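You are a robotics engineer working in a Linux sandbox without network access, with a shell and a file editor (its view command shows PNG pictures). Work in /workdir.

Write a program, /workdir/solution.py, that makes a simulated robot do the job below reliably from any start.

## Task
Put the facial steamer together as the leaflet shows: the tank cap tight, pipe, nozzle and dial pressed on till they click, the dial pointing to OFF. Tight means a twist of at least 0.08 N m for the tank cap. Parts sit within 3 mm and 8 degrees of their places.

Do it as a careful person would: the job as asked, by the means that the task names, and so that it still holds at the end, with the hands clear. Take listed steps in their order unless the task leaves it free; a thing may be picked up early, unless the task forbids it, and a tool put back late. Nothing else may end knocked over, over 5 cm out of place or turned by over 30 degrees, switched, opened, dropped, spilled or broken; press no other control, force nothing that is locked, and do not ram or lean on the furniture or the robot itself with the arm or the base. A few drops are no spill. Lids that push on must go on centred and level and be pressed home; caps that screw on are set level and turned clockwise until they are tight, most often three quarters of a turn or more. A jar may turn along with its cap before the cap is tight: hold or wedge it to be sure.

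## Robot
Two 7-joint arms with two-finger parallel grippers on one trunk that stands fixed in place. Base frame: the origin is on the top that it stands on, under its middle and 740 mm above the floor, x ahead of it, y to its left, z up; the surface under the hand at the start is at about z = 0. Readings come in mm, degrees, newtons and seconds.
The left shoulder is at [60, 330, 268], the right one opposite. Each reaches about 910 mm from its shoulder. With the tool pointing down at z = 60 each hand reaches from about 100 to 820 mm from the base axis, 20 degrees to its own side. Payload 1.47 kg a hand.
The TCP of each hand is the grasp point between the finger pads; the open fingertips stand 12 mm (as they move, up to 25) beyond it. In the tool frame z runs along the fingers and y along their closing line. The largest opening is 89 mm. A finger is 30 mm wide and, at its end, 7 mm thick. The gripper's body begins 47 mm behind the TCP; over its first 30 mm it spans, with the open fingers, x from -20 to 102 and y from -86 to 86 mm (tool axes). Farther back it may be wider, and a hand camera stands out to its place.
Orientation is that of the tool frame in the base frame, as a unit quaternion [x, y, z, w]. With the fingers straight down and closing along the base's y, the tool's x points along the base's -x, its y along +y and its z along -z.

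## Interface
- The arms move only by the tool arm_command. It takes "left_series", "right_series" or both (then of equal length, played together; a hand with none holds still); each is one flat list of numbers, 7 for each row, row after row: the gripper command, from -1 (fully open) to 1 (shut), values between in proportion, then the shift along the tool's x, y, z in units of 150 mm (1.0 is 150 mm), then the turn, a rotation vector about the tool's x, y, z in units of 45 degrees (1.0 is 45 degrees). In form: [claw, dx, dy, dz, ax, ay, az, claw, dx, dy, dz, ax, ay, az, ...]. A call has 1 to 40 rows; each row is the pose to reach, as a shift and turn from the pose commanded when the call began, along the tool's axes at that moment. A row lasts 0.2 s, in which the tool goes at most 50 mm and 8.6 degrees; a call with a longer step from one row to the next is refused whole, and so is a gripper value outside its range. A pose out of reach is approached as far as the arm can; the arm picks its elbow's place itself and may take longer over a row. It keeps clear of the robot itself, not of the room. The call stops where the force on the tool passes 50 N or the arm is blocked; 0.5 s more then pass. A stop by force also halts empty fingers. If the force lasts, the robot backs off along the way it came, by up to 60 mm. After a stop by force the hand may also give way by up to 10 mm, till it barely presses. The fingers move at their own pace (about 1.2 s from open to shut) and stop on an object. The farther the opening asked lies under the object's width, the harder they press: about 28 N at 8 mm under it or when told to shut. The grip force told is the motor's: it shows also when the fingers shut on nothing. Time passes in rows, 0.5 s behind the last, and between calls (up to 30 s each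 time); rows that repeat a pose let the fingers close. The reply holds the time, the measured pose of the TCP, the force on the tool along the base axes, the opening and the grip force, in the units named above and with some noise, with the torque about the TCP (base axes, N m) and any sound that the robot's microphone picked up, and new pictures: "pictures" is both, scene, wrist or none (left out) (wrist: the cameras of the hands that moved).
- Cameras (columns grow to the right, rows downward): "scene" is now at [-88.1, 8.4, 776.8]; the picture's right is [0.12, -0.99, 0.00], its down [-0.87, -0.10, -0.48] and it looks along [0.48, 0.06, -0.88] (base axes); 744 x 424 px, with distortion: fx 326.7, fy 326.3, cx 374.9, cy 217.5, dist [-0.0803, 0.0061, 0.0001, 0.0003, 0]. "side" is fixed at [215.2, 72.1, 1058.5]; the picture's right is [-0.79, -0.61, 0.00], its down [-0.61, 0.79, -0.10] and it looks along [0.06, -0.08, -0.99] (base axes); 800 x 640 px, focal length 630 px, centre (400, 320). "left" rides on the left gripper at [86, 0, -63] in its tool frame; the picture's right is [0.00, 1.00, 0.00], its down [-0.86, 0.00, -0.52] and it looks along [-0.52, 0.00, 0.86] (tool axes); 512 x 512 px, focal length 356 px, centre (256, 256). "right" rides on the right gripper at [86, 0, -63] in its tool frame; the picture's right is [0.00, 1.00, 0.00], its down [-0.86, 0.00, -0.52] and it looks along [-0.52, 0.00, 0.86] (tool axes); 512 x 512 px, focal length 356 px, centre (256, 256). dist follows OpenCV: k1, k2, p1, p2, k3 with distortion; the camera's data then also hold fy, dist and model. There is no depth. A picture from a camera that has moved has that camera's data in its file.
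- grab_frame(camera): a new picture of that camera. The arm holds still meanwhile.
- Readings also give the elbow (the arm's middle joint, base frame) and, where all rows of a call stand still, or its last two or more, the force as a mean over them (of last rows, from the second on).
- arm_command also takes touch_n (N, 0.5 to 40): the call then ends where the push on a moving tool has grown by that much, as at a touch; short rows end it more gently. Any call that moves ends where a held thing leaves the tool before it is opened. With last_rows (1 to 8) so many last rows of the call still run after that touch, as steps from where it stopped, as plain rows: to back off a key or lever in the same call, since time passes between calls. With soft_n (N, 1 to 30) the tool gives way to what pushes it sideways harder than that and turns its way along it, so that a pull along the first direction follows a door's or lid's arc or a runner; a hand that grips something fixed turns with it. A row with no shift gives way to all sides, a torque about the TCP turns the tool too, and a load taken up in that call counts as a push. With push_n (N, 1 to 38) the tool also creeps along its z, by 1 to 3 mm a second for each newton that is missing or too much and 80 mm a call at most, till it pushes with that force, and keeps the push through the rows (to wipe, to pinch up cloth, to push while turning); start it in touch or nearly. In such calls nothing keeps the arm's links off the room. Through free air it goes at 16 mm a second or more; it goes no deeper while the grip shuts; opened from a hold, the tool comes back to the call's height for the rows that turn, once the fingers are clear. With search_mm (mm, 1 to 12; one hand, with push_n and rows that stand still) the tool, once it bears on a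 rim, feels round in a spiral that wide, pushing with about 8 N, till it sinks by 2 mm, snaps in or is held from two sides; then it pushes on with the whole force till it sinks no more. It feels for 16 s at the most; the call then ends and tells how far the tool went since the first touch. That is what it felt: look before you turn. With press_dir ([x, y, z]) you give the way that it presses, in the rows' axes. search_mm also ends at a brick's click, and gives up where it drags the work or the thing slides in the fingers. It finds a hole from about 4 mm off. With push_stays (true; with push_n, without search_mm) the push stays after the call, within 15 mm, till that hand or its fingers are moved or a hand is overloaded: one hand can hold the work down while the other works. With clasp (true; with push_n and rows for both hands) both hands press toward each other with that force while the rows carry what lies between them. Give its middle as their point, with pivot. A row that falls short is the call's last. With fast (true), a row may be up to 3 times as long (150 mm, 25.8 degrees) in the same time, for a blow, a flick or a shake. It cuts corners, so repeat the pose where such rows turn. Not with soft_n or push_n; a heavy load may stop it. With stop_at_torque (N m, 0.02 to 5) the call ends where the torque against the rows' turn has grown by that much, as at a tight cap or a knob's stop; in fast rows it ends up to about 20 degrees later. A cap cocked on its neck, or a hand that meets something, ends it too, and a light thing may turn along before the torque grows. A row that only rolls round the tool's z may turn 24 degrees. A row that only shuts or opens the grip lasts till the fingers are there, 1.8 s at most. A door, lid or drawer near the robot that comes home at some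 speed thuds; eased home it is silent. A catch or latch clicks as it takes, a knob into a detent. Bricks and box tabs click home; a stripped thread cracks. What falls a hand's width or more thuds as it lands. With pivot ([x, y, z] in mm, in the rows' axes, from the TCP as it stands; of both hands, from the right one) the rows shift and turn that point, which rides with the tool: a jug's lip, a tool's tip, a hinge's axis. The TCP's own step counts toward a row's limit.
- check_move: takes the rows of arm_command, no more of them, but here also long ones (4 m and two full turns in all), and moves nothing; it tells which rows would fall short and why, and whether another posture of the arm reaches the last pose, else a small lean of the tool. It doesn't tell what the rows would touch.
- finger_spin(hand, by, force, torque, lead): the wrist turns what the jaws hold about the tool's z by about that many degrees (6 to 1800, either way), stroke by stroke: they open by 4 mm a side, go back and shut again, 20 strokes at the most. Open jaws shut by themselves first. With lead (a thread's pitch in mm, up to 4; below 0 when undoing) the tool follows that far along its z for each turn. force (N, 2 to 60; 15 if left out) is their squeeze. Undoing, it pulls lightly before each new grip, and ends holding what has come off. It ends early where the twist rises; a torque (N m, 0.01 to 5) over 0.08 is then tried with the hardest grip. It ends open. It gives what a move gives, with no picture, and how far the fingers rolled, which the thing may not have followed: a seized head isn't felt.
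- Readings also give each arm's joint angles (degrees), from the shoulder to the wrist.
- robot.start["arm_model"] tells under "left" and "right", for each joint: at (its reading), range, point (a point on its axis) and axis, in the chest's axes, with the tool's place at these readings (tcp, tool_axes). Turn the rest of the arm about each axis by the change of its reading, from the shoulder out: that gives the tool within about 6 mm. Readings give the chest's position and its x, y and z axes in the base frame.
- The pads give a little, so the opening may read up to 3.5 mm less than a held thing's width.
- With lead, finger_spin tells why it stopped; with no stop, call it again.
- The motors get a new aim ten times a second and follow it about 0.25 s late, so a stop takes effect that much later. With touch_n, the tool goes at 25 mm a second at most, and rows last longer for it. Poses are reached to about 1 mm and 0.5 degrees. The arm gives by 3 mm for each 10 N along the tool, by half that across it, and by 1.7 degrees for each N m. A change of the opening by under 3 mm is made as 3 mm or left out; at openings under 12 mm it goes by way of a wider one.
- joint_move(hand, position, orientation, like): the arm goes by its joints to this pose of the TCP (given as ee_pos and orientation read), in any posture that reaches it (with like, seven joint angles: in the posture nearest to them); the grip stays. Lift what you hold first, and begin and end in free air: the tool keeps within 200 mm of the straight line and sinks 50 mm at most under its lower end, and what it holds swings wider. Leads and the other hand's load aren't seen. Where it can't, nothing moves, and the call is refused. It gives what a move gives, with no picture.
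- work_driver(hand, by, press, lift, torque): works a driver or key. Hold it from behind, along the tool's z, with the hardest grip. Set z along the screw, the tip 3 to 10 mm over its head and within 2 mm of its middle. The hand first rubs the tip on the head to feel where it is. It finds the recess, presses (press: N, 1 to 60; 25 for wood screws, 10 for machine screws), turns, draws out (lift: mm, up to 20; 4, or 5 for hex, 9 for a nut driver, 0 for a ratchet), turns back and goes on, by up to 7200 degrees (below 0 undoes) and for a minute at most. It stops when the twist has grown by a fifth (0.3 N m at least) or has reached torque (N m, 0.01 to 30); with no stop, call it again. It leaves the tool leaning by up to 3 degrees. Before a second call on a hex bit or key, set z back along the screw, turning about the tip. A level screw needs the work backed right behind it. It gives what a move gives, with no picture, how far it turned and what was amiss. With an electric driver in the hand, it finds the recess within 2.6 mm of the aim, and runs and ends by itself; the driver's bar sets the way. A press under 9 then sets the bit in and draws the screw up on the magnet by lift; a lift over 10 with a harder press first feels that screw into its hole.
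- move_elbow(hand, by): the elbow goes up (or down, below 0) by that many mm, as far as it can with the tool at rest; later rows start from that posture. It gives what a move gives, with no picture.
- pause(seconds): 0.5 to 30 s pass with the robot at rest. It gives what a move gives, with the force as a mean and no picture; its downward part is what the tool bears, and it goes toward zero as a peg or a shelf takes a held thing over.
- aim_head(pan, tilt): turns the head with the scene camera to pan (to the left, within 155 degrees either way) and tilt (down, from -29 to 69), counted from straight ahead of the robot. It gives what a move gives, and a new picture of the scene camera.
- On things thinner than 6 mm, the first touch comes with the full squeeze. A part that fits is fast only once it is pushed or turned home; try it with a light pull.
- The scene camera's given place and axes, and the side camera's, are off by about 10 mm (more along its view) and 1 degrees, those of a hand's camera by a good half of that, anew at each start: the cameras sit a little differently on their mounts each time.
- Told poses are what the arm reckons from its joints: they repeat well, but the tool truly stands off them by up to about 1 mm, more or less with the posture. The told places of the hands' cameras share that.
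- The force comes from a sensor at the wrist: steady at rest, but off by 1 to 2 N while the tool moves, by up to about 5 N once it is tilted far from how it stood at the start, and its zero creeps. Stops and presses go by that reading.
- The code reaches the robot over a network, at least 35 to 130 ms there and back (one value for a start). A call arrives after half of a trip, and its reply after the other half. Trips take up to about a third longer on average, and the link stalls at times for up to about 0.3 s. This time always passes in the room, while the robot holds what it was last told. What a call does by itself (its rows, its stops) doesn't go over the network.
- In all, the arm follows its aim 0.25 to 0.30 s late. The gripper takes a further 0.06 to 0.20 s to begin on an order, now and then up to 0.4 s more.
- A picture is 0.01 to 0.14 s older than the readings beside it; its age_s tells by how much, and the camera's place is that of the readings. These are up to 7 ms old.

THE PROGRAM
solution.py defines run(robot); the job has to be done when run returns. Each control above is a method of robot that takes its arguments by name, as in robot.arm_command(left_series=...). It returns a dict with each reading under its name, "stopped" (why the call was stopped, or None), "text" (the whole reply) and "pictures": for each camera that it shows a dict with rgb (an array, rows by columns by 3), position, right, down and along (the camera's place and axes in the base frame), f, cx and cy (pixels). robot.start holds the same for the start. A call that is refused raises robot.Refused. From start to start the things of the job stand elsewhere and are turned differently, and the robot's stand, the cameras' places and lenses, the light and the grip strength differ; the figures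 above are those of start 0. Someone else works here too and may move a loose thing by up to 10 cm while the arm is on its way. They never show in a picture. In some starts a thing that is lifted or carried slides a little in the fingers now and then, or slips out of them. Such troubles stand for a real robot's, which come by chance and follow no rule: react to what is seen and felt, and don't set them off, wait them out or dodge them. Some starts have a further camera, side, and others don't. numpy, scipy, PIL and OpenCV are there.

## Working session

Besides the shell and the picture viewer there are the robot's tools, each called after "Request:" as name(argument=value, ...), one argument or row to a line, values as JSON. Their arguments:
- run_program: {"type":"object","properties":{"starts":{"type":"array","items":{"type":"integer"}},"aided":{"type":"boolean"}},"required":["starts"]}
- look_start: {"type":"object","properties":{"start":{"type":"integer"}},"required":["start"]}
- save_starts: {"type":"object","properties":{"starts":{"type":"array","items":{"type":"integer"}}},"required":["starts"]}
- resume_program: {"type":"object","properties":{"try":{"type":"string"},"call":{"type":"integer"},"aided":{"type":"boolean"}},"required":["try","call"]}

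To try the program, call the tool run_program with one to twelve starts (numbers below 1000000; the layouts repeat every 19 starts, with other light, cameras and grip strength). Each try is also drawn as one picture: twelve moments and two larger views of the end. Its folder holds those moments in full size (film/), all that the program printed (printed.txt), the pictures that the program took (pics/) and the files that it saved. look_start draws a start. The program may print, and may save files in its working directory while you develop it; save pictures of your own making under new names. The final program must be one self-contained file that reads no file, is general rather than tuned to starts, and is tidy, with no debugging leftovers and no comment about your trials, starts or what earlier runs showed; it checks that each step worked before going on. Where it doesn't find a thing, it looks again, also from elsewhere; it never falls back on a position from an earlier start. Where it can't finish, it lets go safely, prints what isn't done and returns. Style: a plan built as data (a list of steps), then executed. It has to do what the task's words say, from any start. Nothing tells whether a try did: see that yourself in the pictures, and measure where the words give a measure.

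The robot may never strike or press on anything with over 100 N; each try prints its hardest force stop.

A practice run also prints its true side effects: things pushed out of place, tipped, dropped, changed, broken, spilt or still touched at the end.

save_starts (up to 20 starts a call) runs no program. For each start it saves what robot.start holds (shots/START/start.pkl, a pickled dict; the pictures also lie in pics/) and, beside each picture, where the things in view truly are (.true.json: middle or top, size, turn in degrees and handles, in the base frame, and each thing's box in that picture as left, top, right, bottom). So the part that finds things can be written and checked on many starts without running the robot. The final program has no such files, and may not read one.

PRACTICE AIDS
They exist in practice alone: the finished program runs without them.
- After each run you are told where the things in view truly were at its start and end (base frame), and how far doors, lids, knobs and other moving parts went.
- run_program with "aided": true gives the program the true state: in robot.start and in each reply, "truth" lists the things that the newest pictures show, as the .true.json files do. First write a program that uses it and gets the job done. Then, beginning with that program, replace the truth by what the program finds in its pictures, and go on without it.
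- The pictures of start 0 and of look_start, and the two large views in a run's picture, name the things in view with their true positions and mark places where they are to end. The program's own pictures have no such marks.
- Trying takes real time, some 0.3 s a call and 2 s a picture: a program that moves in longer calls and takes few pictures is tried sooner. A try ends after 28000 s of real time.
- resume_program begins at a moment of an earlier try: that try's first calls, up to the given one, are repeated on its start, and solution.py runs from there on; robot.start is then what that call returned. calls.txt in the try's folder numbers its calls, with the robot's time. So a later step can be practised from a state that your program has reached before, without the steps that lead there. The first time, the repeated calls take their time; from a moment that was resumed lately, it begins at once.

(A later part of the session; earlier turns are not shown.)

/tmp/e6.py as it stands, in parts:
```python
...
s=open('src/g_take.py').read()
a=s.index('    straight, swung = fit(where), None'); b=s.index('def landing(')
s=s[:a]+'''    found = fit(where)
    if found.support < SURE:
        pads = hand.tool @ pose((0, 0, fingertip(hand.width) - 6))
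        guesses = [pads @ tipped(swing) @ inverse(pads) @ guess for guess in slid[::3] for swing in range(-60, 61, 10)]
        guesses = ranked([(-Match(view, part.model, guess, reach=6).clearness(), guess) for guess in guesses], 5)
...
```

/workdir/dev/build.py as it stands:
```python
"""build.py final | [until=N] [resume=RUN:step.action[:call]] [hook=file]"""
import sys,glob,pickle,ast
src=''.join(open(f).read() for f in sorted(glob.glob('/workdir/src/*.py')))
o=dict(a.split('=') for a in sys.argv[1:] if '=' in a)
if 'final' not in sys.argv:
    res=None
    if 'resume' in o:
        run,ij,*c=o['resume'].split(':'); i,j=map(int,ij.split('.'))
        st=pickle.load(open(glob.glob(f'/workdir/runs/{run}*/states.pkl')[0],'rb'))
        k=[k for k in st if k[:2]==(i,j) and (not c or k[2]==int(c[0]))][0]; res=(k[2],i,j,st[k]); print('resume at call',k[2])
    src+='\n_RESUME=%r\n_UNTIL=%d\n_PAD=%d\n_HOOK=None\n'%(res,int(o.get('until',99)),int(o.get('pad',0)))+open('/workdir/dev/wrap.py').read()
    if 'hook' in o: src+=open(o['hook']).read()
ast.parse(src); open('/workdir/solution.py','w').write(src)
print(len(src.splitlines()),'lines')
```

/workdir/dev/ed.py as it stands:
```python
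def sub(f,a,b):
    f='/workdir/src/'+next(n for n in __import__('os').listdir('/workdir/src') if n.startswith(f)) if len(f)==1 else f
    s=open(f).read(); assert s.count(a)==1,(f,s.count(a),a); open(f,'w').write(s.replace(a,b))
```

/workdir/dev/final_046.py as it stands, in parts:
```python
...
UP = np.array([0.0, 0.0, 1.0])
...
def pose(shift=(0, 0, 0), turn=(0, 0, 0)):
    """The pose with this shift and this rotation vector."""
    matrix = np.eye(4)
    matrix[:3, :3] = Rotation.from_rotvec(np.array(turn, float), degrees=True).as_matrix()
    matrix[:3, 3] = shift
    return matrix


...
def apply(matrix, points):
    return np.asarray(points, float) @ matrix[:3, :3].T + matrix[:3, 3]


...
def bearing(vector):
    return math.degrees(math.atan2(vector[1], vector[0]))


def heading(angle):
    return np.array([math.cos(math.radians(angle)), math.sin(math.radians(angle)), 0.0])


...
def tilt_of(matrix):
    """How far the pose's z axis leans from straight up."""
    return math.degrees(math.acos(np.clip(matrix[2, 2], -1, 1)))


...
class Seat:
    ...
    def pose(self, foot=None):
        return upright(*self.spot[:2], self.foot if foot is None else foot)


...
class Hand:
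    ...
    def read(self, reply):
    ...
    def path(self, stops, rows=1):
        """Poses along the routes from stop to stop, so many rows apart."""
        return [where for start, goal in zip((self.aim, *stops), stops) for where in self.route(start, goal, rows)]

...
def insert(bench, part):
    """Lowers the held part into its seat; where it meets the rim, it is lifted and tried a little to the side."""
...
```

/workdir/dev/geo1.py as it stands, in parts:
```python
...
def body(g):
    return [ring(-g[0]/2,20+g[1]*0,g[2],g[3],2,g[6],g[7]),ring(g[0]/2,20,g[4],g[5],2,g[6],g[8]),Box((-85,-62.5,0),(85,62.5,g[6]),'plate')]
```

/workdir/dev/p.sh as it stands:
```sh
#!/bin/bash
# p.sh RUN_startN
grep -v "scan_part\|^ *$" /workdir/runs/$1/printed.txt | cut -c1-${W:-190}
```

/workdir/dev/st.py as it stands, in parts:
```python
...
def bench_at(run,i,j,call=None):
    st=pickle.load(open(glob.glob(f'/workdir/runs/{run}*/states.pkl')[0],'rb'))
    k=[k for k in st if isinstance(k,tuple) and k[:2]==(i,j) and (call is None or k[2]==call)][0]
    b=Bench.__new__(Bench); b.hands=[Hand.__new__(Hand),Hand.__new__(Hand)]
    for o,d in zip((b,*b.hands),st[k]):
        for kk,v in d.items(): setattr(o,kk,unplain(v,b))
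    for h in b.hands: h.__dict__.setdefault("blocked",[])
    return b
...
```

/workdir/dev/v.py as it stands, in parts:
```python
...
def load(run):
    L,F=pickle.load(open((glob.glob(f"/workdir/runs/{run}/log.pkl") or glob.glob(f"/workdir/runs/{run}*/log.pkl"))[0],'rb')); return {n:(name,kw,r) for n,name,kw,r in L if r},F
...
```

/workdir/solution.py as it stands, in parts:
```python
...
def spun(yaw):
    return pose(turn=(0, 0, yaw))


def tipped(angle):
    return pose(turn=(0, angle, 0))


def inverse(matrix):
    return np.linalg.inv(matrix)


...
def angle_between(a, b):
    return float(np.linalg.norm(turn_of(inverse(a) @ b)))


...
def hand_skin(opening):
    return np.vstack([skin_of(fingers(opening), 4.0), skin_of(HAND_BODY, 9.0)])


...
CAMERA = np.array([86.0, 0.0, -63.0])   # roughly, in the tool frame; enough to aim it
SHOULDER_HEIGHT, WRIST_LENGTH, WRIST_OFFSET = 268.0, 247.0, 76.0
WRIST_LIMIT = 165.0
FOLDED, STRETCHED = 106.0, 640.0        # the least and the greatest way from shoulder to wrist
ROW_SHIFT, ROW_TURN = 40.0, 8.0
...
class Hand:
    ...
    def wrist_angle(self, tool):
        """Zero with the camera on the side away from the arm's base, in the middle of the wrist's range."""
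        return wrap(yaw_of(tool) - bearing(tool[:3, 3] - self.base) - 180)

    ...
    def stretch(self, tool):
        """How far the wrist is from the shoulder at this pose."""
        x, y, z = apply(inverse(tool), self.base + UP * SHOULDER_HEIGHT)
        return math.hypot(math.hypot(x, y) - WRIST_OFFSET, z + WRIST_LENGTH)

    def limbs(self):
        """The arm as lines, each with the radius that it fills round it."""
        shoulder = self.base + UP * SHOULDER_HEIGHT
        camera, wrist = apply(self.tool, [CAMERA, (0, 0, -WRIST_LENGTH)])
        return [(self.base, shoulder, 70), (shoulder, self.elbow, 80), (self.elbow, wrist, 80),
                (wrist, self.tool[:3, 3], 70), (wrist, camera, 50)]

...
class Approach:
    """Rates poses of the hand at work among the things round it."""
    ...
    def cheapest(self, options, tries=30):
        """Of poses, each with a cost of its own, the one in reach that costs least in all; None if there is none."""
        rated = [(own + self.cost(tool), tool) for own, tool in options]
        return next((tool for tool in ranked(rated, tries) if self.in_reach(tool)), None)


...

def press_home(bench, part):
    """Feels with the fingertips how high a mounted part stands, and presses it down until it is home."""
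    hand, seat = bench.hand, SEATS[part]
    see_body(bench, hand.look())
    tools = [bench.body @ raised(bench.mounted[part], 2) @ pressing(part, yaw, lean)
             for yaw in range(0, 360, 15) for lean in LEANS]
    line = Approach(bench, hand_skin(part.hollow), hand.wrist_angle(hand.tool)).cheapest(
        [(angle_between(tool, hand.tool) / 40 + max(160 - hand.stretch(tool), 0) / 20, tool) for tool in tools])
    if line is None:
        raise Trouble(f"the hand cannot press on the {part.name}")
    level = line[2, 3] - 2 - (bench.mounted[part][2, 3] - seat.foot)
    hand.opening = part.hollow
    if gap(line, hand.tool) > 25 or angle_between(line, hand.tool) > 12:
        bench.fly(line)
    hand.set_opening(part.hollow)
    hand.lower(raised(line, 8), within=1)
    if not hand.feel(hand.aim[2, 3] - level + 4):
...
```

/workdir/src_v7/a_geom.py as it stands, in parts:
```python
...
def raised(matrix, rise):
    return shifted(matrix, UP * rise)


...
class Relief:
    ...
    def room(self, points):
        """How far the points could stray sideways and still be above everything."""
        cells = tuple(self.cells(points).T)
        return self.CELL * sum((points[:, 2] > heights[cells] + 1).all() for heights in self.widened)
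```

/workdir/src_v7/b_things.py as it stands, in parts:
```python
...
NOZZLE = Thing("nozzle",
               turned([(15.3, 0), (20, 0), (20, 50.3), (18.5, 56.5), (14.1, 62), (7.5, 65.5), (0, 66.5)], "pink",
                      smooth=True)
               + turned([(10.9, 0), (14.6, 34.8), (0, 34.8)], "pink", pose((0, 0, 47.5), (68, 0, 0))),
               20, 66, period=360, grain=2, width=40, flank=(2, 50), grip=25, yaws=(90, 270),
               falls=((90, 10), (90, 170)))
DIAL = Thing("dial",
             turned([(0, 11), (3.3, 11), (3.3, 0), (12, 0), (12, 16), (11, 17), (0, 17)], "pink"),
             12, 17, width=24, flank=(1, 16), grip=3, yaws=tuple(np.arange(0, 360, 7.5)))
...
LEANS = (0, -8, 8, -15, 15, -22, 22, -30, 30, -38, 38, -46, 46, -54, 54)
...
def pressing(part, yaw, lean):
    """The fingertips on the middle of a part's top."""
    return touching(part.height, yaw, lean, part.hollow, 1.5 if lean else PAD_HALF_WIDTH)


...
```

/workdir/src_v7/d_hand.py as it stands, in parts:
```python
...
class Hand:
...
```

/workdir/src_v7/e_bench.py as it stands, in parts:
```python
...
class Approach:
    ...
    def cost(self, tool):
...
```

```bash
cd /workdir && python - <<'EOF'
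import pickle,numpy as np
A=pickle.load(open('dev/allp.pkl','rb'))
S=[a for a in A if a[7] and int(a[0][:3])>=31]
print(len(S),'pushes with a sound;',len({a[0] for a in A if int(a[0][:3])>=31}),'runs')
D=[a for a in S if a[3]<110]
print('dial',len(D))
for lo,hi in ((-90,-10),(-10,-4),(-4,4),(4,10),(10,25),(25,130)):
    d=[a for a in D if lo<=a[5]<hi]
    print('j6',lo,hi,len(d),'stops',[a[8] for a in d if a[8]],'push',sorted(a[2] for a in d),'held',sum(a[4]>5 for a in d),'maxdj',[round(a[9]) for a in d if a[9]>4])
EOF
W=200 dev/p.sh 047_start101 | awk '/== step 10.0/,/END/' | grep -v "fit " | tail -42
```

```text
188 pushes with a sound; 67 runs
dial 63
j6 -90 -10 0 stops [] push [] held 0 maxdj []
j6 -10 -4 0 stops [] push [] held 0 maxdj []
j6 -4 4 5 stops [52, 58] push [6, 6, 13, 20, 32] held 0 maxdj [15]
j6 4 10 9 stops [] push [6, 6, 6, 13, 20, 20, 20, 20, 26] held 1 maxdj [6]
j6 10 25 16 stops [] push [13, 13, 13, 20, 20, 20, 20, 20, 20, 20, 20, 20, 26, 26, 26, 26] held 0 maxdj []
j6 25 130 33 stops [] push [6, 13, 13, 13, 13, 13, 13, 13, 13, 20, 20, 20, 20, 20, 20, 20, 20, 26, 26, 26, 26, 26, 26, 26, 26, 26, 26, 26, 26, 26, 26, 26, 26] held 1 maxdj [8, 9, 16]
413 t741 l set_on>insert>push [285.7  27.2  86.3] yaw-31 j7 -121 F[-0.7  2.8  6.4] T[0.11, 0.17, 0.01] w23.5 {'push_n': 6} 
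414 t742 l set_on>insert>move [285.3  26.4  90. ] yaw-31 j7 -120 F[ 0.7  0.1 -0.7] T[-0.04, 0.08, 0.0] w23.5  
415 t743 l set_on>insert>feel [285.7  26.9  86.5] yaw-31 j7 -119 F[ 0.6  0.3 -0.5] T[-0.06, 0.08, 0.0] w23.5  ["stopped in row 4 (left hand): the force on the tool changed by as much as was asked; the
416 t745 l set_on>insert>push [285.9  26.6  86.3] yaw-31 j7 -119 F[-0.6  2.8  5.9] T[0.04, 0.15, -0.01] w23.5 {'push_n': 6} 
417 t746 l set_on>insert>move [285.3  27.8  89.1] yaw-31 j7 -120 F[ 1.   0.  -0.7] T[-0.02, 0.11, 0.0] w23.5  
418 t749 l set_on>insert>feel [285.   27.3  79.4] yaw-31 j7 -115 F[0.6 0.2 0.8] T[-0.01, 0.12, 0.0] w23.5  ["stopped in row 10 (left hand): the force on the tool changed by as much as was asked; the c
419 t751 l set_on>insert>push [284.9  27.5  78.5] yaw-31 j7 -115 F[-2.2  2.7  6.4] T[0.0, 0.16, 0.0] w23.5 {'push_n': 6} 
420 t753 l set_on>insert>push [284.8  27.6  78.1] yaw-31 j7 -113 F[-1.   1.9  7.8] T[-0.04, 0.08, 0.01] w23.5 {'push_n': 8.0} 
421 t756 l set_on>leave>let_go>set_opening [284.8  27.6  79.1] yaw-31 j7 -114 F[ 1.   0.1 -0.1] T[-0.01, 0.11, 0.0] w32.8  
422 t756 l set_on>leave>move [285.9  27.9 112. ] yaw-31 j7 -127 F[ 0.7  0.1 -0.5] T[-0.03, 0.08, 0.0] w32.8  
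== step 10.1 check_aim dial (call 422, cpu 92)
      truth [288.0, 26.0, 55.0] -107.0 0 [46.0, 63.0]
424 t758 l check_aim>see_aim>overlook>fly>rise>move [285.5  28.5 260.8] yaw-31 j7 -141 F[ 0.8 -0.1 -0.7] T[-0.01, 0.09, 0.01] w69.6  
425 t760 l check_aim>see_aim>overlook>fly>move [280.5  29.8 261.4] yaw-34 j7 -155 F[ 1.   0.  -0.5] T[0.0, 0.16, 0.02] w69.6  
426 t761 l check_aim>see_aim>overlook>lower>move [280.1  30.9 261.1] yaw-33 j7 -154 F[ 0.9  0.1 -0.5] T[-0.03, 0.14, 0.02] w69.6  
427 t766 l check_aim>see_aim>overlook>lower>feel [280.6  31.2 171.3] yaw-33 j7 -155 F[ 0.8  0.2 -0.3] T[-0.02, 0.13, 0.02] w69.6  
428 LOOK l check_aim>see_aim>overlook>look [280.5  31.1 171.5]
      mark dial yaw -107.2 true -107.0
== step 10.2 press_home dial (call 428, cpu 93)
      truth [288.0, 26.0, 55.0] -107.0 0 [46.0, 63.0]
429 LOOK l press_home>look [280.5  31.1 171.5]
431 t770 l press_home>fly>rise>move [280.3  31.3 260.1] yaw-33 j7 -154 F[ 0.8  0.3 -0.9] T[-0.05, 0.13, 0.02] w0.0  
432 t771 l press_home>fly>move [287.3  26.2 259.4] yaw-31 j7 -136 F[ 1.   0.  -0.5] T[-0.03, 0.11, -0.01] w0.0  
433 t773 l press_home>set_opening [287.4  26.  259.5] yaw-31 j7 -136 F[ 0.9 -0.  -0.4] T[0.01, 0.12, 0.0] w0.0  
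434 t780 l press_home>lower>feel [288.   26.6 101.2] yaw-31 j7 -98 F[ 0.7 -0.1 -0.2] T[-0.01, 0.09, 0.01] w0.0  
435 t782 l press_home>feel [288.6  26.4  91.5] yaw-31 j7 -89 F[ 1.  -0.2  0.8] T[-0.03, 0.11, -0.01] w0.0  ["stopped in row 9 (left hand): the force on the tool changed by as much as was asked; the co
436 t784 l press_home>push [288.5  26.5  90.5] yaw-31 j7 -87 F[-1.2  2.1  6.6] T[0.1, 0.23, -0.02] w0.0 {'push_n': 6} ['heard: snap']
437 t785 l press_home>move [287.   26.2 109.6] yaw-31 j7 -103 F[ 1.1 -0.3 -0.4] T[0.01, 0.13, 0.0] w0.0  
== step 11.0 check_aim dial (call 437, cpu 94)
      truth [288.0, 26.0, 54.0] -107.0 0 [45.0, 62.0]
439 t787 l check_aim>see_aim>overlook>fly>rise>move [286.2  26.6 260.3] yaw-31 j7 -136 F[ 1.   0.  -0.2] T[-0.01, 0.13, -0.01] w69.9  
440 t789 l check_aim>see_aim>overlook>fly>move [280.1  30.3 260.5] yaw-33 j7 -155 F[ 1.   0.2 -0.2] T[-0.03, 0.16, 0.02] w69.9  
441 t793 l check_aim>see_aim>overlook>lower>feel [280.1  30.3 171.5] yaw-33 j7 -155 F[ 0.9  0.  -0.4] T[-0.01, 0.15, 0.02] w69.9  
442 LOOK l check_aim>see_aim>overlook>look [279.9  30.3 171.7]
      mark dial yaw -106.9 true -107.0
== step 12.0 park_both body (call 442, cpu 94)
      truth [323.0, 16.0, 32.0] -106.0 0 [0.0, 63.0]
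443 t796 l park_both>park>move [279.4  30.7 295.3] yaw-33 j7 -155 F[ 0.9  0.1 -0.3] T[-0.01, 0.14, 0.02] w69.9  
444 t801 l park_both>park>move [393.3 295.2 294.9] yaw-235 j7 -42 F[ 1.   0.  -0.2] T[0.0, 0.16, 0.02] w40.0  
445 t803 l park_both>park>move [367.5 415.6 294.7] yaw-165 j7 8 F[ 1.2 -0.1 -0.3] T[0.02, 0.18, 0.02] w40.0  
The steamer is put together.
END calls 445 cpu 94
```

```bash
cd /workdir && cat > dev/t41.py <<'EOF'
import pickle,glob,re,sys,math
import numpy as np
sys.path.insert(0,'/workdir/dev')
exec(open('/workdir/dev/final_046.py').read())
out=[]
for f in sorted(glob.glob('/workdir/runs/0[3-9]*/log.pkl')):
    run_=f.split('/')[-2]
    if int(run_[:3])<31: continue
    L=pickle.load(open(f,'rb'))[0]
    for n,name,kw,r in L:
        if r is None or name!='arm_command' or 'push_n' not in kw: continue
        side=next(k[:-7] for k in kw if k.endswith('_series'))
        T=pose(r[side+'_ee_pos'],Rotation.from_quat(r[side+'_orientation']).as_rotvec(degrees=True))
        out.append((run_,n,side,T,np.array(r[side+'_joint angles']),np.array(r[side+'_elbow']),r[side+'_width'],'heard' in r['text']))
pickle.dump(out,open('/workdir/dev/pushes.pkl','wb'))
am=L[0][3].get('arm_model') or pickle.load(open(sorted(glob.glob('/workdir/shots/*/start.pkl'))[0],'rb'))['arm_model']
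print(am['left'])
print(len(out))
EOF
python dev/t41.py; python - <<'EOF'
import pickle,numpy as np,math
exec(open('/workdir/dev/final_046.py').read())
P=pickle.load(open('/workdir/dev/pushes.pkl','rb'))
np.set_printoptions(precision=0,suppress=True,linewidth=200)
def predict(T,side,upper=298,fore=342.5,off=153.5):
    S=np.array([60,330 if side=='left' else -330,268.]); W=apply(T,-UP*247); d=W-S; r=math.hypot(*d[:2]); n=np.linalg.norm(d)
    lower=math.hypot(fore,off)
    c=np.clip((n*n+lower*lower-upper*upper)/(2*n*lower),-1,1)
    el=math.degrees(math.atan2(d[2],r)-math.acos(c))   # elevation of the line elbow->wrist
    el+=math.degrees(math.atan2(off,fore))*SG
    a=heading(bearing(d))*math.cos(math.radians(el))+UP*math.sin(math.radians(el))
    return math.degrees(math.acos(np.clip(a@T[:3,2],-1,1)))
for SG in (1,-1):
    e=np.array([predict(p[3],p[2])-abs(p[4][5]) for p in P]); print(SG,e.mean(),e.std())
SG=1
seen=set()
for p in P:
    if p[7] and abs(p[4][5])<30: print(p[0],p[1],p[2][0],'w%.0f'%p[6],p[3][:3,3],'lean %.0f'%(180-tilt_of(p[3])),p[4],p[5],'pred %.0f'%predict(p[3],p[2]))
EOF
```

```text
{'at': [38.43, -18.4, -15.49, 126.9, -5.1, 70.99, -154.7], 'range': [[-175.0, 175.0], [-116.0, 118.0], [-175.0, 175.0], [-3.0, 181.0], [-175.0, 175.0], [-95.0, 178.0], [-175.0, 175.0]], 'point': [[60.0, 330.0, 0.0], [60.0, 330.0, 0.0], [-12.4, 387.5, 278.1], [33.9, 368.6, 294.0], [352.1, 225.4, 255.2], [352.1, 225.4, 255.2], [420.7, 192.8, 158.1]], 'axis': [[0.0, 0.0, -1.0], [0.6215, 0.7834, 0.0], [0.2473, -0.1962, -0.9489], [0.4004, 0.9125, -0.0843], [-0.8541, 0.4049, 0.3264], [0.4283, 0.9036, -0.0003], [0.0007, 0.0, 1.0]], 'slides': [False, False, False, False, False, False, False], 'tcp': [420.6, 192.8, 8.3], 'tool_axes': [[-1.0, 0.001, 0.0007], [0.001, 1.0, 0.0], [-0.0007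, 0.0, -1.0]]}
3271
1 33.20614844850505 9.240274018091961
-1 -14.05184609967633 10.183570014954794
031_start15 472 l w0 [200.  80.  90.] lean 30 [ 55. -34.   8. 180. -55.  15. -94.] [-15. 426. 540.] pred 56
031_start16 483 l w0 [228.  83.  91.] lean 30 [ 42. -31.  23. 177. -43.  14. -94.] [-36. 389. 543.] pred 59
031_start3 986 l w0 [218.  23.  91.] lean 30 [ 32. -20.  30. 168. -60.   6. -89.] [ -3. 338. 559.] pred 51
031_start5 390 l w0 [209.  72.  91.] lean 30 [ 52. -30.   8. 177. -60.  13. -91.] [ -8. 406. 547.] pred 55
031_start6 375 l w24 [285.  28.  76.] lean 22 [  20.   -9.   31.  162.  -38.    6. -123.] [ 51. 304. 564.] pred 51
031_start7 415 l w0 [223.  70.  91.] lean 30 [  36.  -30.   20.  180.  -44.   -0. -117.] [-33. 376. 547.] pred 49
031_start8 393 l w0 [223.  72.  91.] lean 30 [  38.  -31.   25.  178.  -41.    8. -103.] [-40. 379. 544.] pred 54
034_start17 411 l w0 [228.  63.  91.] lean 31 [  32.  -29.   29.  176.  -46.    4. -100.] [-38. 362. 547.] pred 52
034_start4 401 l w0 [224.  86.  91.] lean 30 [ 44. -33.  21. 178. -42.  14. -96.] [-37. 397. 541.] pred 58
035_start26 399 l w0 [224.  69.  91.] lean 30 [  35.  -29.   21.  180.  -43.   -1. -118.] [-33. 373. 547.] pred 49
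039_start40 411 l w0 [262.  24.  91.] lean 29 [ 15. -16.  38. 165. -58.   2. -99.] [ 11. 310. 561.] pred 49
039_start42 558 l w0 [224.  85.  91.] lean 30 [ 42. -33.  23. 178. -41.  13. -96.] [-42. 394. 540.] pred 58
040_start52 1149 l w0 [272.  15.  91.] lean 31 [ 37. -10.  20. 159. -69.  16. -76.] [ 47. 317. 565.] pred 53
041_start57 414 l w0 [266.   5.  90.] lean 22 [ 55.  -6.   7. 153. -42.  27. -83.] [ 65. 310. 565.] pred 66
041_start59 397 l w0 [261.  26.  91.] lean 30 [ 26. -14.  25. 163. -75.   4. -86.] [ 29. 320. 564.] pred 47
041_start60 453 l w0 [227.  80.  90.] lean 31 [ 41. -31.  22. 177. -46.  13. -92.] [-34. 386. 545.] pred 57
041_start61 412 l w0 [224.  84.  91.] lean 30 [ 48. -31.  13. 177. -52.  16. -90.] [-21. 402. 545.] pred 58
041_start62 480 l w0 [209.  71.  91.] lean 31 [  42.  -33.   25.  180.  -38.    8. -106.] [-45. 394. 539.] pred 55
041_start63 393 l w0 [288.  26.  91.] lean 30 [ 11. -11.  35. 160. -75.   1. -89.] [ 39. 304. 564.] pred 46
041_start64 407 l w0 [224.  68.  91.] lean 31 [  34.  -29.   21.  179.  -47.   -2. -115.] [-34. 370. 547.] pred 48
043_start62 455 l w0 [214.  70.  91.] lean 23 [  51.  -27.   16.  172.  -29.   22. -101.] [ -6. 389. 552.] pred 64
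044_start65 395 l w0 [223.  73.  90.] lean 30 [ 49. -26.  19. 172. -48.  22. -80.] [-10. 383. 552.] pred 62
044_start71 423 l w0 [272.  15.  91.] lean 31 [ 23. -12.  34. 159. -64.  13. -79.] [ 32. 309. 564.] pred 54
044_start72 425 l w0 [203.  80.  90.] lean 22 [ 58. -30.  11. 174. -30.  25. -99.] [ -2. 409. 548.] pred 65
044_start73 409 l w0 [232.  82.  90.] lean 22 [  56.  -27.    1.  174.  -40.   20. -104.] [ 11. 402. 553.] pred 60
044_start74 405 l w0 [228.  63.  91.] lean 30 [ 37. -27.  22. 175. -53.   8. -96.] [-23. 369. 551.] pred 53
045_start76 395 l w0 [266.   6.  90.] lean 22 [ 45.  -7.  18. 153. -40.  27. -85.] [ 59. 308. 565.] pred 66
045_start78 393 l w0 [262.  24.  90.] lean 30 [ 31. -13.  21. 162. -74.   6. -86.] [ 35. 324. 565.] pred 48
045_start79 466 l w0 [208.  79.  90.] lean 30 [ 53. -30.  17. 175. -46.  22. -82.] [-16. 404. 546.] pred 63
045_start80 409 l w0 [227.  83.  90.] lean 22 [  52.  -29.    8.  175.  -32.   19. -110.] [ -5. 401. 550.] pred 61
045_start81 405 l w0 [208.  71.  91.] lean 30 [ 50. -29.  20. 174. -46.  21. -82.] [-17. 395. 548.] pred 62
047_start101 436 l w0 [288.  26.  90.] lean 30 [ 25. -10.  22. 160. -78.   5. -87.] [ 49. 313. 565.] pred 46
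```

```bash
cd /workdir && cat dev/st.py && python - <<'EOF'
exec(open('dev/ed.py').read())
sub('d','''SHOULDER_HEIGHT, WRIST_LENGTH, WRIST_OFFSET = 268.0, 247.0, 76.0
''','''SHOULDER_HEIGHT, WRIST_LENGTH, WRIST_OFFSET = 268.0, 247.0, 76.0
UPPER_ARM, FOREARM, CRANK = 298.0, 375.0, 24.0  # the forearm's axis is cranked from the line from elbow to wrist
''')
sub('d','''    def limbs(self):''','''    def kink(self, tool):
        """Roughly the angle between the forearm's axis and the tool's at this pose, with the elbow up."""
        way = apply(tool, -UP * WRIST_LENGTH) - self.base - UP * SHOULDER_HEIGHT
        length = np.linalg.norm(way)
        corner = math.acos(np.clip((length ** 2 + FOREARM ** 2 - UPPER_ARM ** 2) / (2 * length * FOREARM), -1, 1))
        slope = math.degrees(math.asin(way[2] / length) - corner) - CRANK
        return tilt_of(inverse(spun(bearing(way)) @ tipped(90 - slope)) @ tool)

    def limbs(self):''')
sub('h','''    line = Approach(bench, hand_skin(part.hollow), hand.wrist_angle(hand.tool)).cheapest(
        [(angle_between(tool, hand.tool) / 40 + max(160 - hand.stretch(tool), 0) / 20, tool) for tool in tools])
''','''    line = Approach(bench, hand_skin(part.hollow), hand.wrist_angle(hand.tool)).cheapest(
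        [(angle_between(tool, hand.tool) / 40 + strain(hand, tool), tool) for tool in tools])
''')
sub('h','''def press_home(bench, part):''','''def strain(hand, tool):
    """The cost of pressing at this pose: a folded arm may be blocked, and a straight wrist makes for a hard jolt."""
    return max(160 - hand.stretch(tool), 0) / 20 + max(14 - hand.kink(tool), 0) / 2


def press_home(bench, part):''')
EOF
python dev/build.py final && awk 'length>120' solution.py; python - <<'EOF'
import pickle,numpy as np
exec(open('/workdir/solution.py').read())
P=pickle.load(open('/workdir/dev/pushes.pkl','rb'))
class H(Hand):
    def __init__(s,side): s.base=np.array([60,330. if side=='left' else -330.,0])
k=np.array([(H(p[2]).kink(p[3]),abs(p[4][5])) for p in P])
for lo,hi in((0,4),(4,8),(8,12),(12,14),(14,18),(18,25),(25,40),(40,200)):
    m=(k[:,0]>=lo)&(k[:,0]<hi)
    if m.any(): print('kink',lo,hi,m.sum(),'true j6 min/median/max',k[m,1].min(),np.median(k[m,1]),k[m,1].max())
EOF
```

```text
# offline bench from a saved state
exec(open('/workdir/dev/v.py').read())
def unplain(v,b):
    k,x=v
    return {'thing':lambda:BY[x],'hand':lambda:b.hands[x=='right'],'array':lambda:np.array(x),'dict':lambda:{unplain(p,b):unplain(q,b) for p,q in x},'list':lambda:[unplain(p,b) for p in x],'set':lambda:{unplain(p,b) for p in x},'raw':lambda:x,'box':lambda:Box(*x),'load':lambda:Load(*[unplain(p,b) for p in x])}[k]()
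def bench_at(run,i,j,call=None):
    st=pickle.load(open(glob.glob(f'/workdir/runs/{run}*/states.pkl')[0],'rb'))
    k=[k for k in st if isinstance(k,tuple) and k[:2]==(i,j) and (call is None or k[2]==call)][0]
    b=Bench.__new__(Bench); b.hands=[Hand.__new__(Hand),Hand.__new__(Hand)]
    for o,d in zip((b,*b.hands),st[k]):
        for kk,v in d.items(): setattr(o,kk,unplain(v,b))
    for h in b.hands: h.__dict__.setdefault("blocked",[])
    return b
def why(ap,tool):
    h=ap.hand; w,s=h.wrist_angle(tool),h.stretch(tool)
    if abs(w)>WRIST_LIMIT: return 'wrist'
    if not FOLDED<s<STRETCHED: return 's%.0f'%s
    r=ap.relief.room(apply(tool,ap.skin))
    if not r: return 'room'
    l=ap.bench.leeway(tool)
    if l<=0: return 'l%.0f'%l
    return '%.0f/%.0f'%(ap.cost(tool),r)
2150 lines
kink 8 12 15 true j6 min/median/max 5.2 8.2 11.0
kink 12 14 12 true j6 min/median/max 10.6 11.95 13.5
kink 14 18 25 true j6 min/median/max 0.3 4.2 20.4
kink 18 25 109 true j6 min/median/max 4.4 19.6 37.4
kink 25 40 562 true j6 min/median/max 13.1 44.7 105.7
kink 40 200 2548 true j6 min/median/max 32.6 56.3 112.7
```

```bash
cd /workdir && python - <<'EOF'
import pickle,numpy as np
exec(open('/workdir/solution.py').read())
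P=[p for p in pickle.load(open('/workdir/dev/pushes.pkl','rb')) if abs(p[4][5])<45]
def parts(T,side,FORE):
    base=np.array([60,330. if side=='left' else -330.,0])
    way=apply(T,-UP*247)-base-UP*268; n=np.linalg.norm(way)
    corner=math.acos(np.clip((n*n+FORE**2-298**2)/(2*n*FORE),-1,1))
    slope=math.degrees(math.asin(way[2]/n)-corner)
    z=T[:3,2]; h=heading(bearing(way))
    return slope, math.degrees(math.atan2(z[2],z@h)), math.degrees(math.asin(z@np.cross(UP,h))),n
y=np.array([p[4][5] for p in P])
for F in (351,375):
    X=np.array([parts(p[3],p[2],F) for p in P])
    d=X[:,0]-X[:,1]
    print(F,'in-plane',np.polyfit(d,y,1),np.std(y-np.polyval(np.polyfit(d,y,1),d)))
    for lo in range(-5,60,5):
        m=(d>=lo)&(d<lo+5)
        if m.any(): print('  d',lo,m.sum(),'j6 %.0f %.0f %.0f'%(y[m].min(),np.median(y[m]),y[m].max()),'side %.0f..%.0f'%(abs(X[m,2]).min(),abs(X[m,2]).max()))
    for crank in (0,12,24):
        k=np.degrees(np.arccos(np.cos(np.radians(d-crank))*np.cos(np.radians(X[:,2]))))
        m=y<30
        print('  crank',crank,np.polyfit(k[m],y[m],1),np.std(y[m]-np.polyval(np.polyfit(k[m],y[m],1),k[m])),'max k for j6<5: %.1f'%k[y<5].max(),'j6<10: %.1f'%k[y<10].max())
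EOF
```

```text
351 in-plane [ 0.94966002 -9.15843388] 4.741277861960335
  d 15 20 j6 -5 0 6 side 15..22
  d 20 64 j6 5 9 43 side 10..47
  d 25 41 j6 11 17 36 side 10..46
  d 30 55 j6 18 22 26 side 11..28
  d 35 25 j6 22 27 37 side 11..21
  d 40 10 j6 30 39 43 side 15..15
  d 45 69 j6 33 38 44 side 0..14
  d 50 112 j6 34 39 45 side 0..1
  d 55 56 j6 39 43 45 side 0..0
  crank 0 [  1.29826668 -27.57933093] 3.0338688013851964 max k for j6<5: 29.2 j6<10: 31.6
  crank 12 [  1.18258028 -13.74153514] 4.798730220398746 max k for j6<5: 23.4 j6<10: 25.1
  crank 24 [0.59943684 3.48622958] 7.351262182180875 max k for j6<5: 22.8 j6<10: 23.3
375 in-plane [  1.04581925 -16.55292161] 4.263267560234005
  d 15 3 j6 -5 1 5 side 15..15
  d 20 20 j6 -2 1 8 side 16..22
  d 25 64 j6 5 11 43 side 10..37
  d 30 53 j6 13 19 36 side 12..47
  d 35 48 j6 19 22 27 side 11..28
  d 40 17 j6 24 27 37 side 11..20
  d 45 11 j6 30 34 43 side 0..15
  d 50 158 j6 33 39 44 side 0..15
  d 55 73 j6 38 43 45 side 0..0
  crank 0 [  1.36704209 -34.48776   ] 3.034863913019082 max k for j6<5: 32.6 j6<10: 35.4
  crank 12 [  1.26094345 -18.989284  ] 4.375555608463121 max k for j6<5: 25.4 j6<10: 27.6
  crank 24 [ 0.86503295 -2.60365532] 6.650862288005775 max k for j6<5: 22.3 j6<10: 23.4
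```

```bash
cd /workdir && python - <<'EOF'
exec(open('dev/ed.py').read())
sub('d','''UPPER_ARM, FOREARM, CRANK = 298.0, 375.0, 24.0  # the forearm's axis is cranked from the line from elbow to wrist
''','''UPPER_ARM, FOREARM = 298.0, 351.0
''')
sub('d','''        """Roughly the angle between the forearm's axis and the tool's at this pose, with the elbow up."""''',
'''        """The angle at this pose between the tool and the line from the raised elbow to the wrist."""''')
sub('d',''' - corner) - CRANK
''',''' - corner)
''')
sub('h','''max(14 - hand.kink(tool), 0) / 2''','''max(33 - hand.kink(tool), 0) / 2''')
sub('h','''a folded arm may be blocked, and a straight wrist makes for a hard jolt."""''','''a folded arm may be blocked, and one with a straight wrist may jolt."""''')
EOF
python dev/build.py final; head -5 dev/v.py; cat > dev/t42.py <<'EOF'
exec(open('/workdir/dev/st.py').read())
runs=sorted(glob.glob('/workdir/runs/04[1457]_*/states.pkl'))
for f in runs:
    r=f.split('/')[-2]
    for step,part in ((10,DIAL),(9,NOZZLE)):
        try: b=bench_at(r+'/..'[:0],step,2)
        except Exception as e: continue
        h=b.hand
        tools=[(yaw,lean,b.body@raised(b.mounted[part],2)@pressing(part,yaw,lean)) for yaw in range(0,360,15) for lean in LEANS]
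        ap=Approach(b,hand_skin(part.hollow),h.wrist_angle(h.tool))
        R=[(ap.cost(t)+angle_between(t,h.tool)/40,yaw,lean,t) for yaw,lean,t in tools]
        R=[x for x in R if x[0]<1e9]
        old=min(R,key=lambda x:x[0]+max(160-h.stretch(x[3]),0)/20); new=min(R,key=lambda x:x[0]+strain(h,x[3]))
        d=lambda x:'yaw%d lean%d k%.0f s%.0f room%.0f c%.1f'%(x[1],x[2],h.kink(x[3]),h.stretch(x[3]),ap.relief.room(apply(x[3],ap.skin)),x[0])
        if old is not new or h.kink(new[3])<33: print(r,part.name,h.side[0],d(old),' -> ',d(new) if old is not new else 'same')
EOF
time python dev/t42.py
```

```text
2150 lines
import sys, pickle, time, json, glob
for f in sorted(glob.glob('/workdir/src/[a-%s]_*.py'%globals().get('UPTO','z'))): exec(open(f).read())
np.set_printoptions(precision=1, suppress=True, linewidth=200)
NAMES={'steamer leaflet':LEAFLET,'steamer body':BODY,'charcoal filter':FILTER,'water tank':TANK,'tank cap':CAP,'steam pipe':PIPE,'aroma basket':BASKET,'aroma wick':WICK,'swivel nozzle':NOZZLE,'dial knob':DIAL,'left steamer tray':TRAY,'right steamer tray':TRAY}
BY={t.name:t for t in NAMES.values()}
041_start59 dial l yaw60 lean-30 k25 s190 room12 c11.9  ->  yaw75 lean-30 k35 s211 room12 c11.9
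041_start63 dial l yaw75 lean-30 k23 s200 room12 c11.7  ->  yaw90 lean-30 k33 s218 room12 c11.9
044_start74 dial l yaw60 lean-30 k31 s149 room12 c11.8  ->  yaw75 lean-30 k40 s175 room12 c12.5
045_start78 dial l yaw60 lean-30 k25 s190 room12 c11.9  ->  yaw75 lean-30 k35 s211 room12 c11.9
047_start101 dial l yaw75 lean-30 k22 s201 room12 c11.7  ->  yaw90 lean-30 k33 s219 room12 c11.9
real	0m21.851s
user	0m21.593s
sys	0m0.223s
```

```bash
cd /workdir
python dev/build.py pad=1
```

```text
2280 lines
```

Request:
run_program(
  starts=[116,120,121,131,117,139],
  aided=true,
)

```text
start 116: the program ran to its end; ended at 717 s after 407 calls; force stops 0; side effects: none; picture: runs/049_start116/film.png
truly, at the start (base frame, mm): steamer body middle [299.0, 24.0, 32.0], turned -91.0 degrees; charcoal filter middle [345.0, 257.0, 19.0], turned -90.0 degrees; water tank middle [335.0, 322.0, 53.0], turned -90.0 degrees; aroma basket middle [273.0, -227.0, 18.0], turned -76.0 degrees; aroma wick middle [342.0, -215.0, 23.0], turned -76.0 degrees; tank cap middle [275.0, 192.0, 13.0], turned -90.0 degrees; steam pipe middle [375.0, -367.0, 54.0], turned -76.0 degrees; swivel nozzle middle [347.0, -289.0, 41.0], turned -56.0 degrees; dial knob middle [345.0, 197.0, 13.0], turned -150.0 degrees; right steamer tray middle [323.0, -302.0, 7.0], turned -76.0 degrees; steamer leaflet middle [608.0, -7.0, 133.0], turned -98.0 degrees; left steamer tray middle [305.0, 277.0, 7.0], turned -90.0 degrees
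truly, at the end (base frame, mm): steamer body middle [299.0, 24.0, 32.0], turned -91.0 degrees; charcoal filter middle [322.0, 65.0, 60.0], turned -91.0 degrees; water tank middle [321.0, 65.0, 94.0], turned -50.0 degrees; aroma basket middle [320.0, -20.0, 141.0], turned -61.0 degrees; aroma wick middle [321.0, -20.0, 149.0], turned -77.0 degrees; tank cap middle [321.0, 65.0, 139.0], turned -20.0 degrees; steam pipe middle [320.0, -20.0, 95.0], turned -32.0 degrees; swivel nozzle middle [311.0, -20.0, 168.0], turned -91.0 degrees; dial knob middle [262.0, 25.0, 54.0], turned -93.0 degrees; right steamer tray middle [323.0, -302.0, 7.0], turned -76.0 degrees; left steamer tray middle [305.0, 277.0, 7.0], turned -90.0 degrees; olive stock carton middle [690.0, -430.0, 55.0], turned -92.0 degrees; honey stock carton middle [690.0, 375.0, 55.0], turned -91.0 degrees; aloe stock carton middle [690.0, 615.0, 55.0], turned -88.0 degrees
                                                                                                                                                                                                                                                                                                                                                                                                                                                                                                                                                                                                                                                                                                                                                                                                                                                                                                                                                                                                                                                                                                                                                                                                                                                                                                                                                                                                                                                                                                           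                                                                                                                                                                                                                                                                                                                                                                                                                                                                                                                                                                                                                                                                                                                                                                                                                                                                                                                                                                                                                                                                               
TROUBLES

start 120: the program ran to its end; ended at 746 s after 407 calls; force stops 0; side effects: none; picture: runs/049_start120/film.png
truly, at the start (base frame, mm): steamer body middle [323.0, 16.0, 32.0], turned -106.0 degrees; charcoal filter middle [345.0, 257.0, 19.0], turned -90.0 degrees; water tank middle [335.0, 322.0, 53.0], turned -90.0 degrees; aroma basket middle [277.0, -194.0, 18.0], turned -96.0 degrees; aroma wick middle [346.0, -206.0, 23.0], turned -96.0 degrees; tank cap middle [275.0, 192.0, 13.0], turned -90.0 degrees; steam pipe middle [326.0, -360.0, 54.0], turned -96.0 degrees; swivel nozzle middle [326.0, -277.0, 41.0], turned -76.0 degrees; dial knob middle [345.0, 197.0, 13.0], turned -150.0 degrees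; steamer leaflet middle [598.0, -49.0, 133.0], turned -90.0 degrees; right steamer tray middle [299.0, -281.0, 7.0], turned -96.0 degrees; left steamer tray middle [305.0, 277.0, 7.0], turned -90.0 degrees; olive stock carton middle [690.0, -430.0, 55.0], turned -92.0 degrees; honey stock carton middle [690.0, 375.0, 55.0], turned -91.0 degrees
truly, at the end (base frame, mm): steamer body middle [323.0, 15.0, 32.0], turned -106.0 degrees; charcoal filter middle [357.0, 49.0, 60.0], turned -91.0 degrees; water tank middle [356.0, 50.0, 94.0], turned -93.0 degrees; aroma basket middle [332.0, -33.0, 141.0], turned -83.0 degrees; aroma wick middle [332.0, -33.0, 149.0], turned -82.0 degrees; tank cap middle [356.0, 50.0, 139.0], turned 132.0 degrees; steam pipe middle [332.0, -33.0, 95.0], turned -52.0 degrees; swivel nozzle middle [324.0, -30.0, 168.0], turned -106.0 degrees; dial knob middle [288.0, 26.0, 54.0], turned -107.0 degrees; right steamer tray middle [299.0, -281.0, 7.0], turned -96.0 degrees; left steamer tray middle [305.0, 277.0, 7.0], turned -90.0 degrees; olive stock carton middle [690.0, -430.0, 55.0], turned -92.0 degrees; honey stock carton middle [690.0, 375.0, 55.0], turned -91.0 degrees; aloe stock carton middle [690.0, 615.0, 55.0], turned -88.0 degrees
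                                                                                                                                                                                                                                                                                                                                                                                                                                                                                                                                                                                                                                                                                                                                                                                                                                                                                                                                                                                                                                                                                                                                                                                                                                                                                                                                                                                                                                                                                                                                                                                                                                                                                                                                                                                                                                                                                                                                                                                                                                                                                                                                                                                                                                                                                                                                                                                                                                                                                                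                                                                                          
TROUBLES

start 121: the program ran to its end; ended at 779 s after 416 calls; force stops 0; side effects: none; picture: runs/049_start121/film.png
truly, at the start (base frame, mm): steamer body middle [259.0, 54.0, 32.0], turned -112.0 degrees; charcoal filter middle [295.0, 307.0, 19.0], turned -90.0 degrees; water tank middle [285.0, 372.0, 53.0], turned -90.0 degrees; aroma basket middle [219.0, -195.0, 18.0], turned -94.0 degrees; aroma wick middle [288.0, -206.0, 23.0], turned -94.0 degrees; tank cap middle [225.0, 242.0, 13.0], turned -90.0 degrees; steam pipe middle [272.0, -360.0, 54.0], turned -94.0 degrees; swivel nozzle middle [270.0, -277.0, 41.0], turned -74.0 degrees; dial knob middle [295.0, 247.0, 13.0], turned -150.0 degrees; steamer leaflet middle [545.0, -30.0, 133.0], turned -84.0 degrees; right steamer tray middle [243.0, -282.0, 7.0], turned -94.0 degrees; left steamer tray middle [255.0, 327.0, 7.0], turned -90.0 degrees; honey stock carton middle [640.0, 425.0, 55.0], turned -91.0 degrees; olive stock carton middle [640.0, -380.0, 55.0], turned -92.0 degrees
truly, at the end (base frame, mm): steamer body middle [259.0, 54.0, 32.0], turned -112.0 degrees; charcoal filter middle [295.0, 85.0, 60.0], turned -97.0 degrees; water tank middle [295.0, 84.0, 94.0], turned -96.0 degrees; aroma basket middle [263.0, 5.0, 141.0], turned -85.0 degrees; aroma wick middle [264.0, 5.0, 149.0], turned -71.0 degrees; tank cap middle [295.0, 84.0, 139.0], turned 142.0 degrees; steam pipe middle [263.0, 5.0, 95.0], turned -25.0 degrees; swivel nozzle middle [255.0, 8.0, 168.0], turned -111.0 degrees; dial knob middle [225.0, 68.0, 54.0], turned -112.0 degrees; right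 steamer tray middle [243.0, -282.0, 7.0], turned -94.0 degrees; left steamer tray middle [255.0, 327.0, 7.0], turned -90.0 degrees; olive stock carton middle [640.0, -380.0, 55.0], turned -92.0 degrees; honey stock carton middle [640.0, 425.0, 55.0], turned -91.0 degrees; steamer leaflet middle [545.0, -30.0, 133.0], turned -84.0 degrees; aloe stock carton middle [640.0, 665.0, 55.0], turned -88.0 degrees
                                                                                                                                                                                                                                                                                                                                                                                                                                                                                                                                                                                                                                                                                                                                                                                                                                                                                                                                                                                                                                                                                                                                                                                                                                                                                                                                                                                                                                                                                                                                                                                                                                                                                                                                                                                                                                                                                                                                                                                                                                                                      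                                                                                                                                                                                                                                                                                                                                                                                                                                                                                                                    
TROUBLES

start 131: the program ran to its end; ended at 749 s after 420 calls; force stops 0; side effects: none; picture: runs/049_start131/film.png
truly, at the start (base frame, mm): steamer body middle [266.0, 66.0, 32.0], turned -86.0 degrees; charcoal filter middle [295.0, 307.0, 19.0], turned -90.0 degrees; water tank middle [285.0, 372.0, 53.0], turned -90.0 degrees; aroma basket middle [220.0, -168.0, 18.0], turned -92.0 degrees; aroma wick middle [290.0, -175.0, 23.0], turned -92.0 degrees; tank cap middle [225.0, 242.0, 13.0], turned -90.0 degrees; steam pipe middle [279.0, -330.0, 54.0], turned -92.0 degrees; swivel nozzle middle [274.0, -248.0, 41.0], turned -72.0 degrees; dial knob middle [295.0, 247.0, 13.0], turned -150.0 degrees; steamer leaflet middle [531.0, 67.0, 133.0], turned -76.0 degrees; left steamer tray middle [255.0, 327.0, 7.0], turned -90.0 degrees; right steamer tray middle [247.0, -254.0, 7.0], turned -92.0 degrees; olive stock carton middle [640.0, -380.0, 55.0], turned -92.0 degrees
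truly, at the end (base frame, mm): steamer body middle [266.0, 65.0, 32.0], turned -86.0 degrees; charcoal filter middle [285.0, 109.0, 60.0], turned -71.0 degrees; water tank middle [285.0, 108.0, 94.0], turned -67.0 degrees; aroma basket middle [291.0, 23.0, 141.0], turned -72.0 degrees; aroma wick middle [291.0, 24.0, 149.0], turned -58.0 degrees; tank cap middle [285.0, 108.0, 139.0], turned 157.0 degrees; steam pipe middle [291.0, 23.0, 95.0], turned -28.0 degrees; swivel nozzle middle [282.0, 22.0, 168.0], turned -86.0 degrees; dial knob middle [229.0, 63.0, 54.0], turned -86.0 degrees; right steamer tray middle [247.0, -254.0, 7.0], turned -92.0 degrees; left steamer tray middle [255.0, 327.0, 7.0], turned -90.0 degrees; olive stock carton middle [640.0, -380.0, 55.0], turned -92.0 degrees; honey stock carton middle [640.0, 425.0, 55.0], turned -91.0 degrees; aloe stock carton middle [640.0, 665.0, 55.0], turned -88.0 degrees
                                                                                                                                                                                                                                                                                                                                                                                                                                                                                                                                                                                                                                                                                                                                                                                                                                                                                                                                                                                                                                                                                                                                                                                                                                                                                                                                                                                                                                                                                                            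                                                                                                                                                                                                                                                                                                                                                                                                                                                                                                                                                                                                                                                                                                                                                                                                                                                                                                                                                                                                                                                                              
TROUBLES

start 117: the program ran to its end; ended at 835 s after 470 calls; force stops 0; side effects: none; picture: runs/049_start117/film.png
truly, at the start (base frame, mm): steamer body middle [246.0, 41.0, 32.0], turned -90.0 degrees; charcoal filter middle [295.0, 307.0, 19.0], turned -90.0 degrees; water tank middle [285.0, 372.0, 53.0], turned -90.0 degrees; aroma basket middle [217.0, -193.0, 18.0], turned -92.0 degrees; aroma wick middle [286.0, -201.0, 23.0], turned -92.0 degrees; tank cap middle [225.0, 242.0, 13.0], turned -90.0 degrees; steam pipe middle [275.0, -356.0, 54.0], turned -92.0 degrees; swivel nozzle middle [270.0, -273.0, 41.0], turned -72.0 degrees; dial knob middle [295.0, 247.0, 13.0], turned -150.0 degrees; steamer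 leaflet middle [540.0, -33.0, 133.0], turned -85.0 degrees; left steamer tray middle [255.0, 327.0, 7.0], turned -90.0 degrees; right steamer tray middle [243.0, -279.0, 7.0], turned -92.0 degrees; honey stock carton middle [640.0, 425.0, 55.0], turned -91.0 degrees; olive stock carton middle [640.0, -380.0, 55.0], turned -92.0 degrees
truly, at the end (base frame, mm): steamer body middle [247.0, 82.0, 32.0], turned -90.0 degrees; charcoal filter middle [269.0, 124.0, 60.0], turned -90.0 degrees; water tank middle [269.0, 124.0, 94.0], turned -57.0 degrees; aroma basket middle [269.0, 38.0, 141.0], turned -76.0 degrees; aroma wick middle [270.0, 38.0, 149.0], turned -64.0 degrees; tank cap middle [269.0, 124.0, 139.0], turned -12.0 degrees; steam pipe middle [269.0, 38.0, 95.0], turned -33.0 degrees; swivel nozzle middle [260.0, 38.0, 168.0], turned -90.0 degrees; dial knob middle [210.0, 82.0, 54.0], turned -91.0 degrees; right steamer tray middle [243.0, -279.0, 7.0], turned -92.0 degrees; left steamer tray middle [255.0, 327.0, 7.0], turned -90.0 degrees; olive stock carton middle [640.0, -380.0, 55.0], turned -92.0 degrees; honey stock carton middle [640.0, 425.0, 55.0], turned -91.0 degrees; steamer leaflet middle [540.0, -33.0, 133.0], turned -85.0 degrees; aloe stock carton middle [640.0, 665.0, 55.0], turned -88.0 degrees
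                                                                                                                                                                                                                                                                                                                                                                                                                                                                                                                                                                                                                                                                                                                                                                                                                                                                                                                                                                                                                                                                                                                                                                                                                                                                                                                                                                                                                                                                                                                                                                                                                                                                                                                                                                                                                                                                                                                                                                                                                                                                                                                                                                                                                                                                                                                                                                                                                                                                                                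                                                                                          
TROUBLES

start 139: the program ran to its end; ended at 760 s after 410 calls; force stops 0; side effects: none; picture: runs/049_start139/film.png
truly, at the start (base frame, mm): steamer body middle [323.0, 16.0, 32.0], turned -106.0 degrees; charcoal filter middle [345.0, 257.0, 19.0], turned -90.0 degrees; water tank middle [335.0, 322.0, 53.0], turned -90.0 degrees; aroma basket middle [277.0, -194.0, 18.0], turned -96.0 degrees; aroma wick middle [346.0, -206.0, 23.0], turned -96.0 degrees; tank cap middle [275.0, 192.0, 13.0], turned -90.0 degrees; steam pipe middle [326.0, -360.0, 54.0], turned -96.0 degrees; swivel nozzle middle [326.0, -277.0, 41.0], turned -76.0 degrees; dial knob middle [345.0, 197.0, 13.0], turned -150.0 degrees; steamer leaflet middle [598.0, -49.0, 133.0], turned -90.0 degrees; right steamer tray middle [299.0, -281.0, 7.0], turned -96.0 degrees; left steamer tray middle [305.0, 277.0, 7.0], turned -90.0 degrees; olive stock carton middle [690.0, -430.0, 55.0], turned -92.0 degrees
truly, at the end (base frame, mm): steamer body middle [323.0, 16.0, 32.0], turned -106.0 degrees; charcoal filter middle [356.0, 50.0, 60.0], turned -91.0 degrees; water tank middle [356.0, 49.0, 94.0], turned -89.0 degrees; aroma basket middle [333.0, -33.0, 141.0], turned -82.0 degrees; aroma wick middle [333.0, -33.0, 149.0], turned -97.0 degrees; tank cap middle [356.0, 49.0, 139.0], turned 134.0 degrees; steam pipe middle [332.0, -33.0, 95.0], turned -52.0 degrees; swivel nozzle middle [324.0, -31.0, 168.0], turned -106.0 degrees; dial knob middle [288.0, 26.0, 54.0], turned -107.0 degrees; right steamer tray middle [299.0, -281.0, 7.0], turned -96.0 degrees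; left steamer tray middle [305.0, 277.0, 7.0], turned -90.0 degrees; olive stock carton middle [690.0, -430.0, 55.0], turned -92.0 degrees; honey stock carton middle [690.0, 375.0, 55.0], turned -91.0 degrees; aloe stock carton middle [690.0, 615.0, 55.0], turned -88.0 degrees
                                                                                                                                                                                                                                                                                                                                                                                                                                                                                                                                                                                                                                                                                                                                                                                                                                                                                                                                                                                                                                                                                                                                                                                                                                                                                                                                                                                                                                                                                                                                                                                                                                                                                                                                                                                                                                                                                                                                                                                                                                                                                                                                                                                                         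                                                                                                                                                                                                                                                                                                                                                                                 
TROUBLES
```

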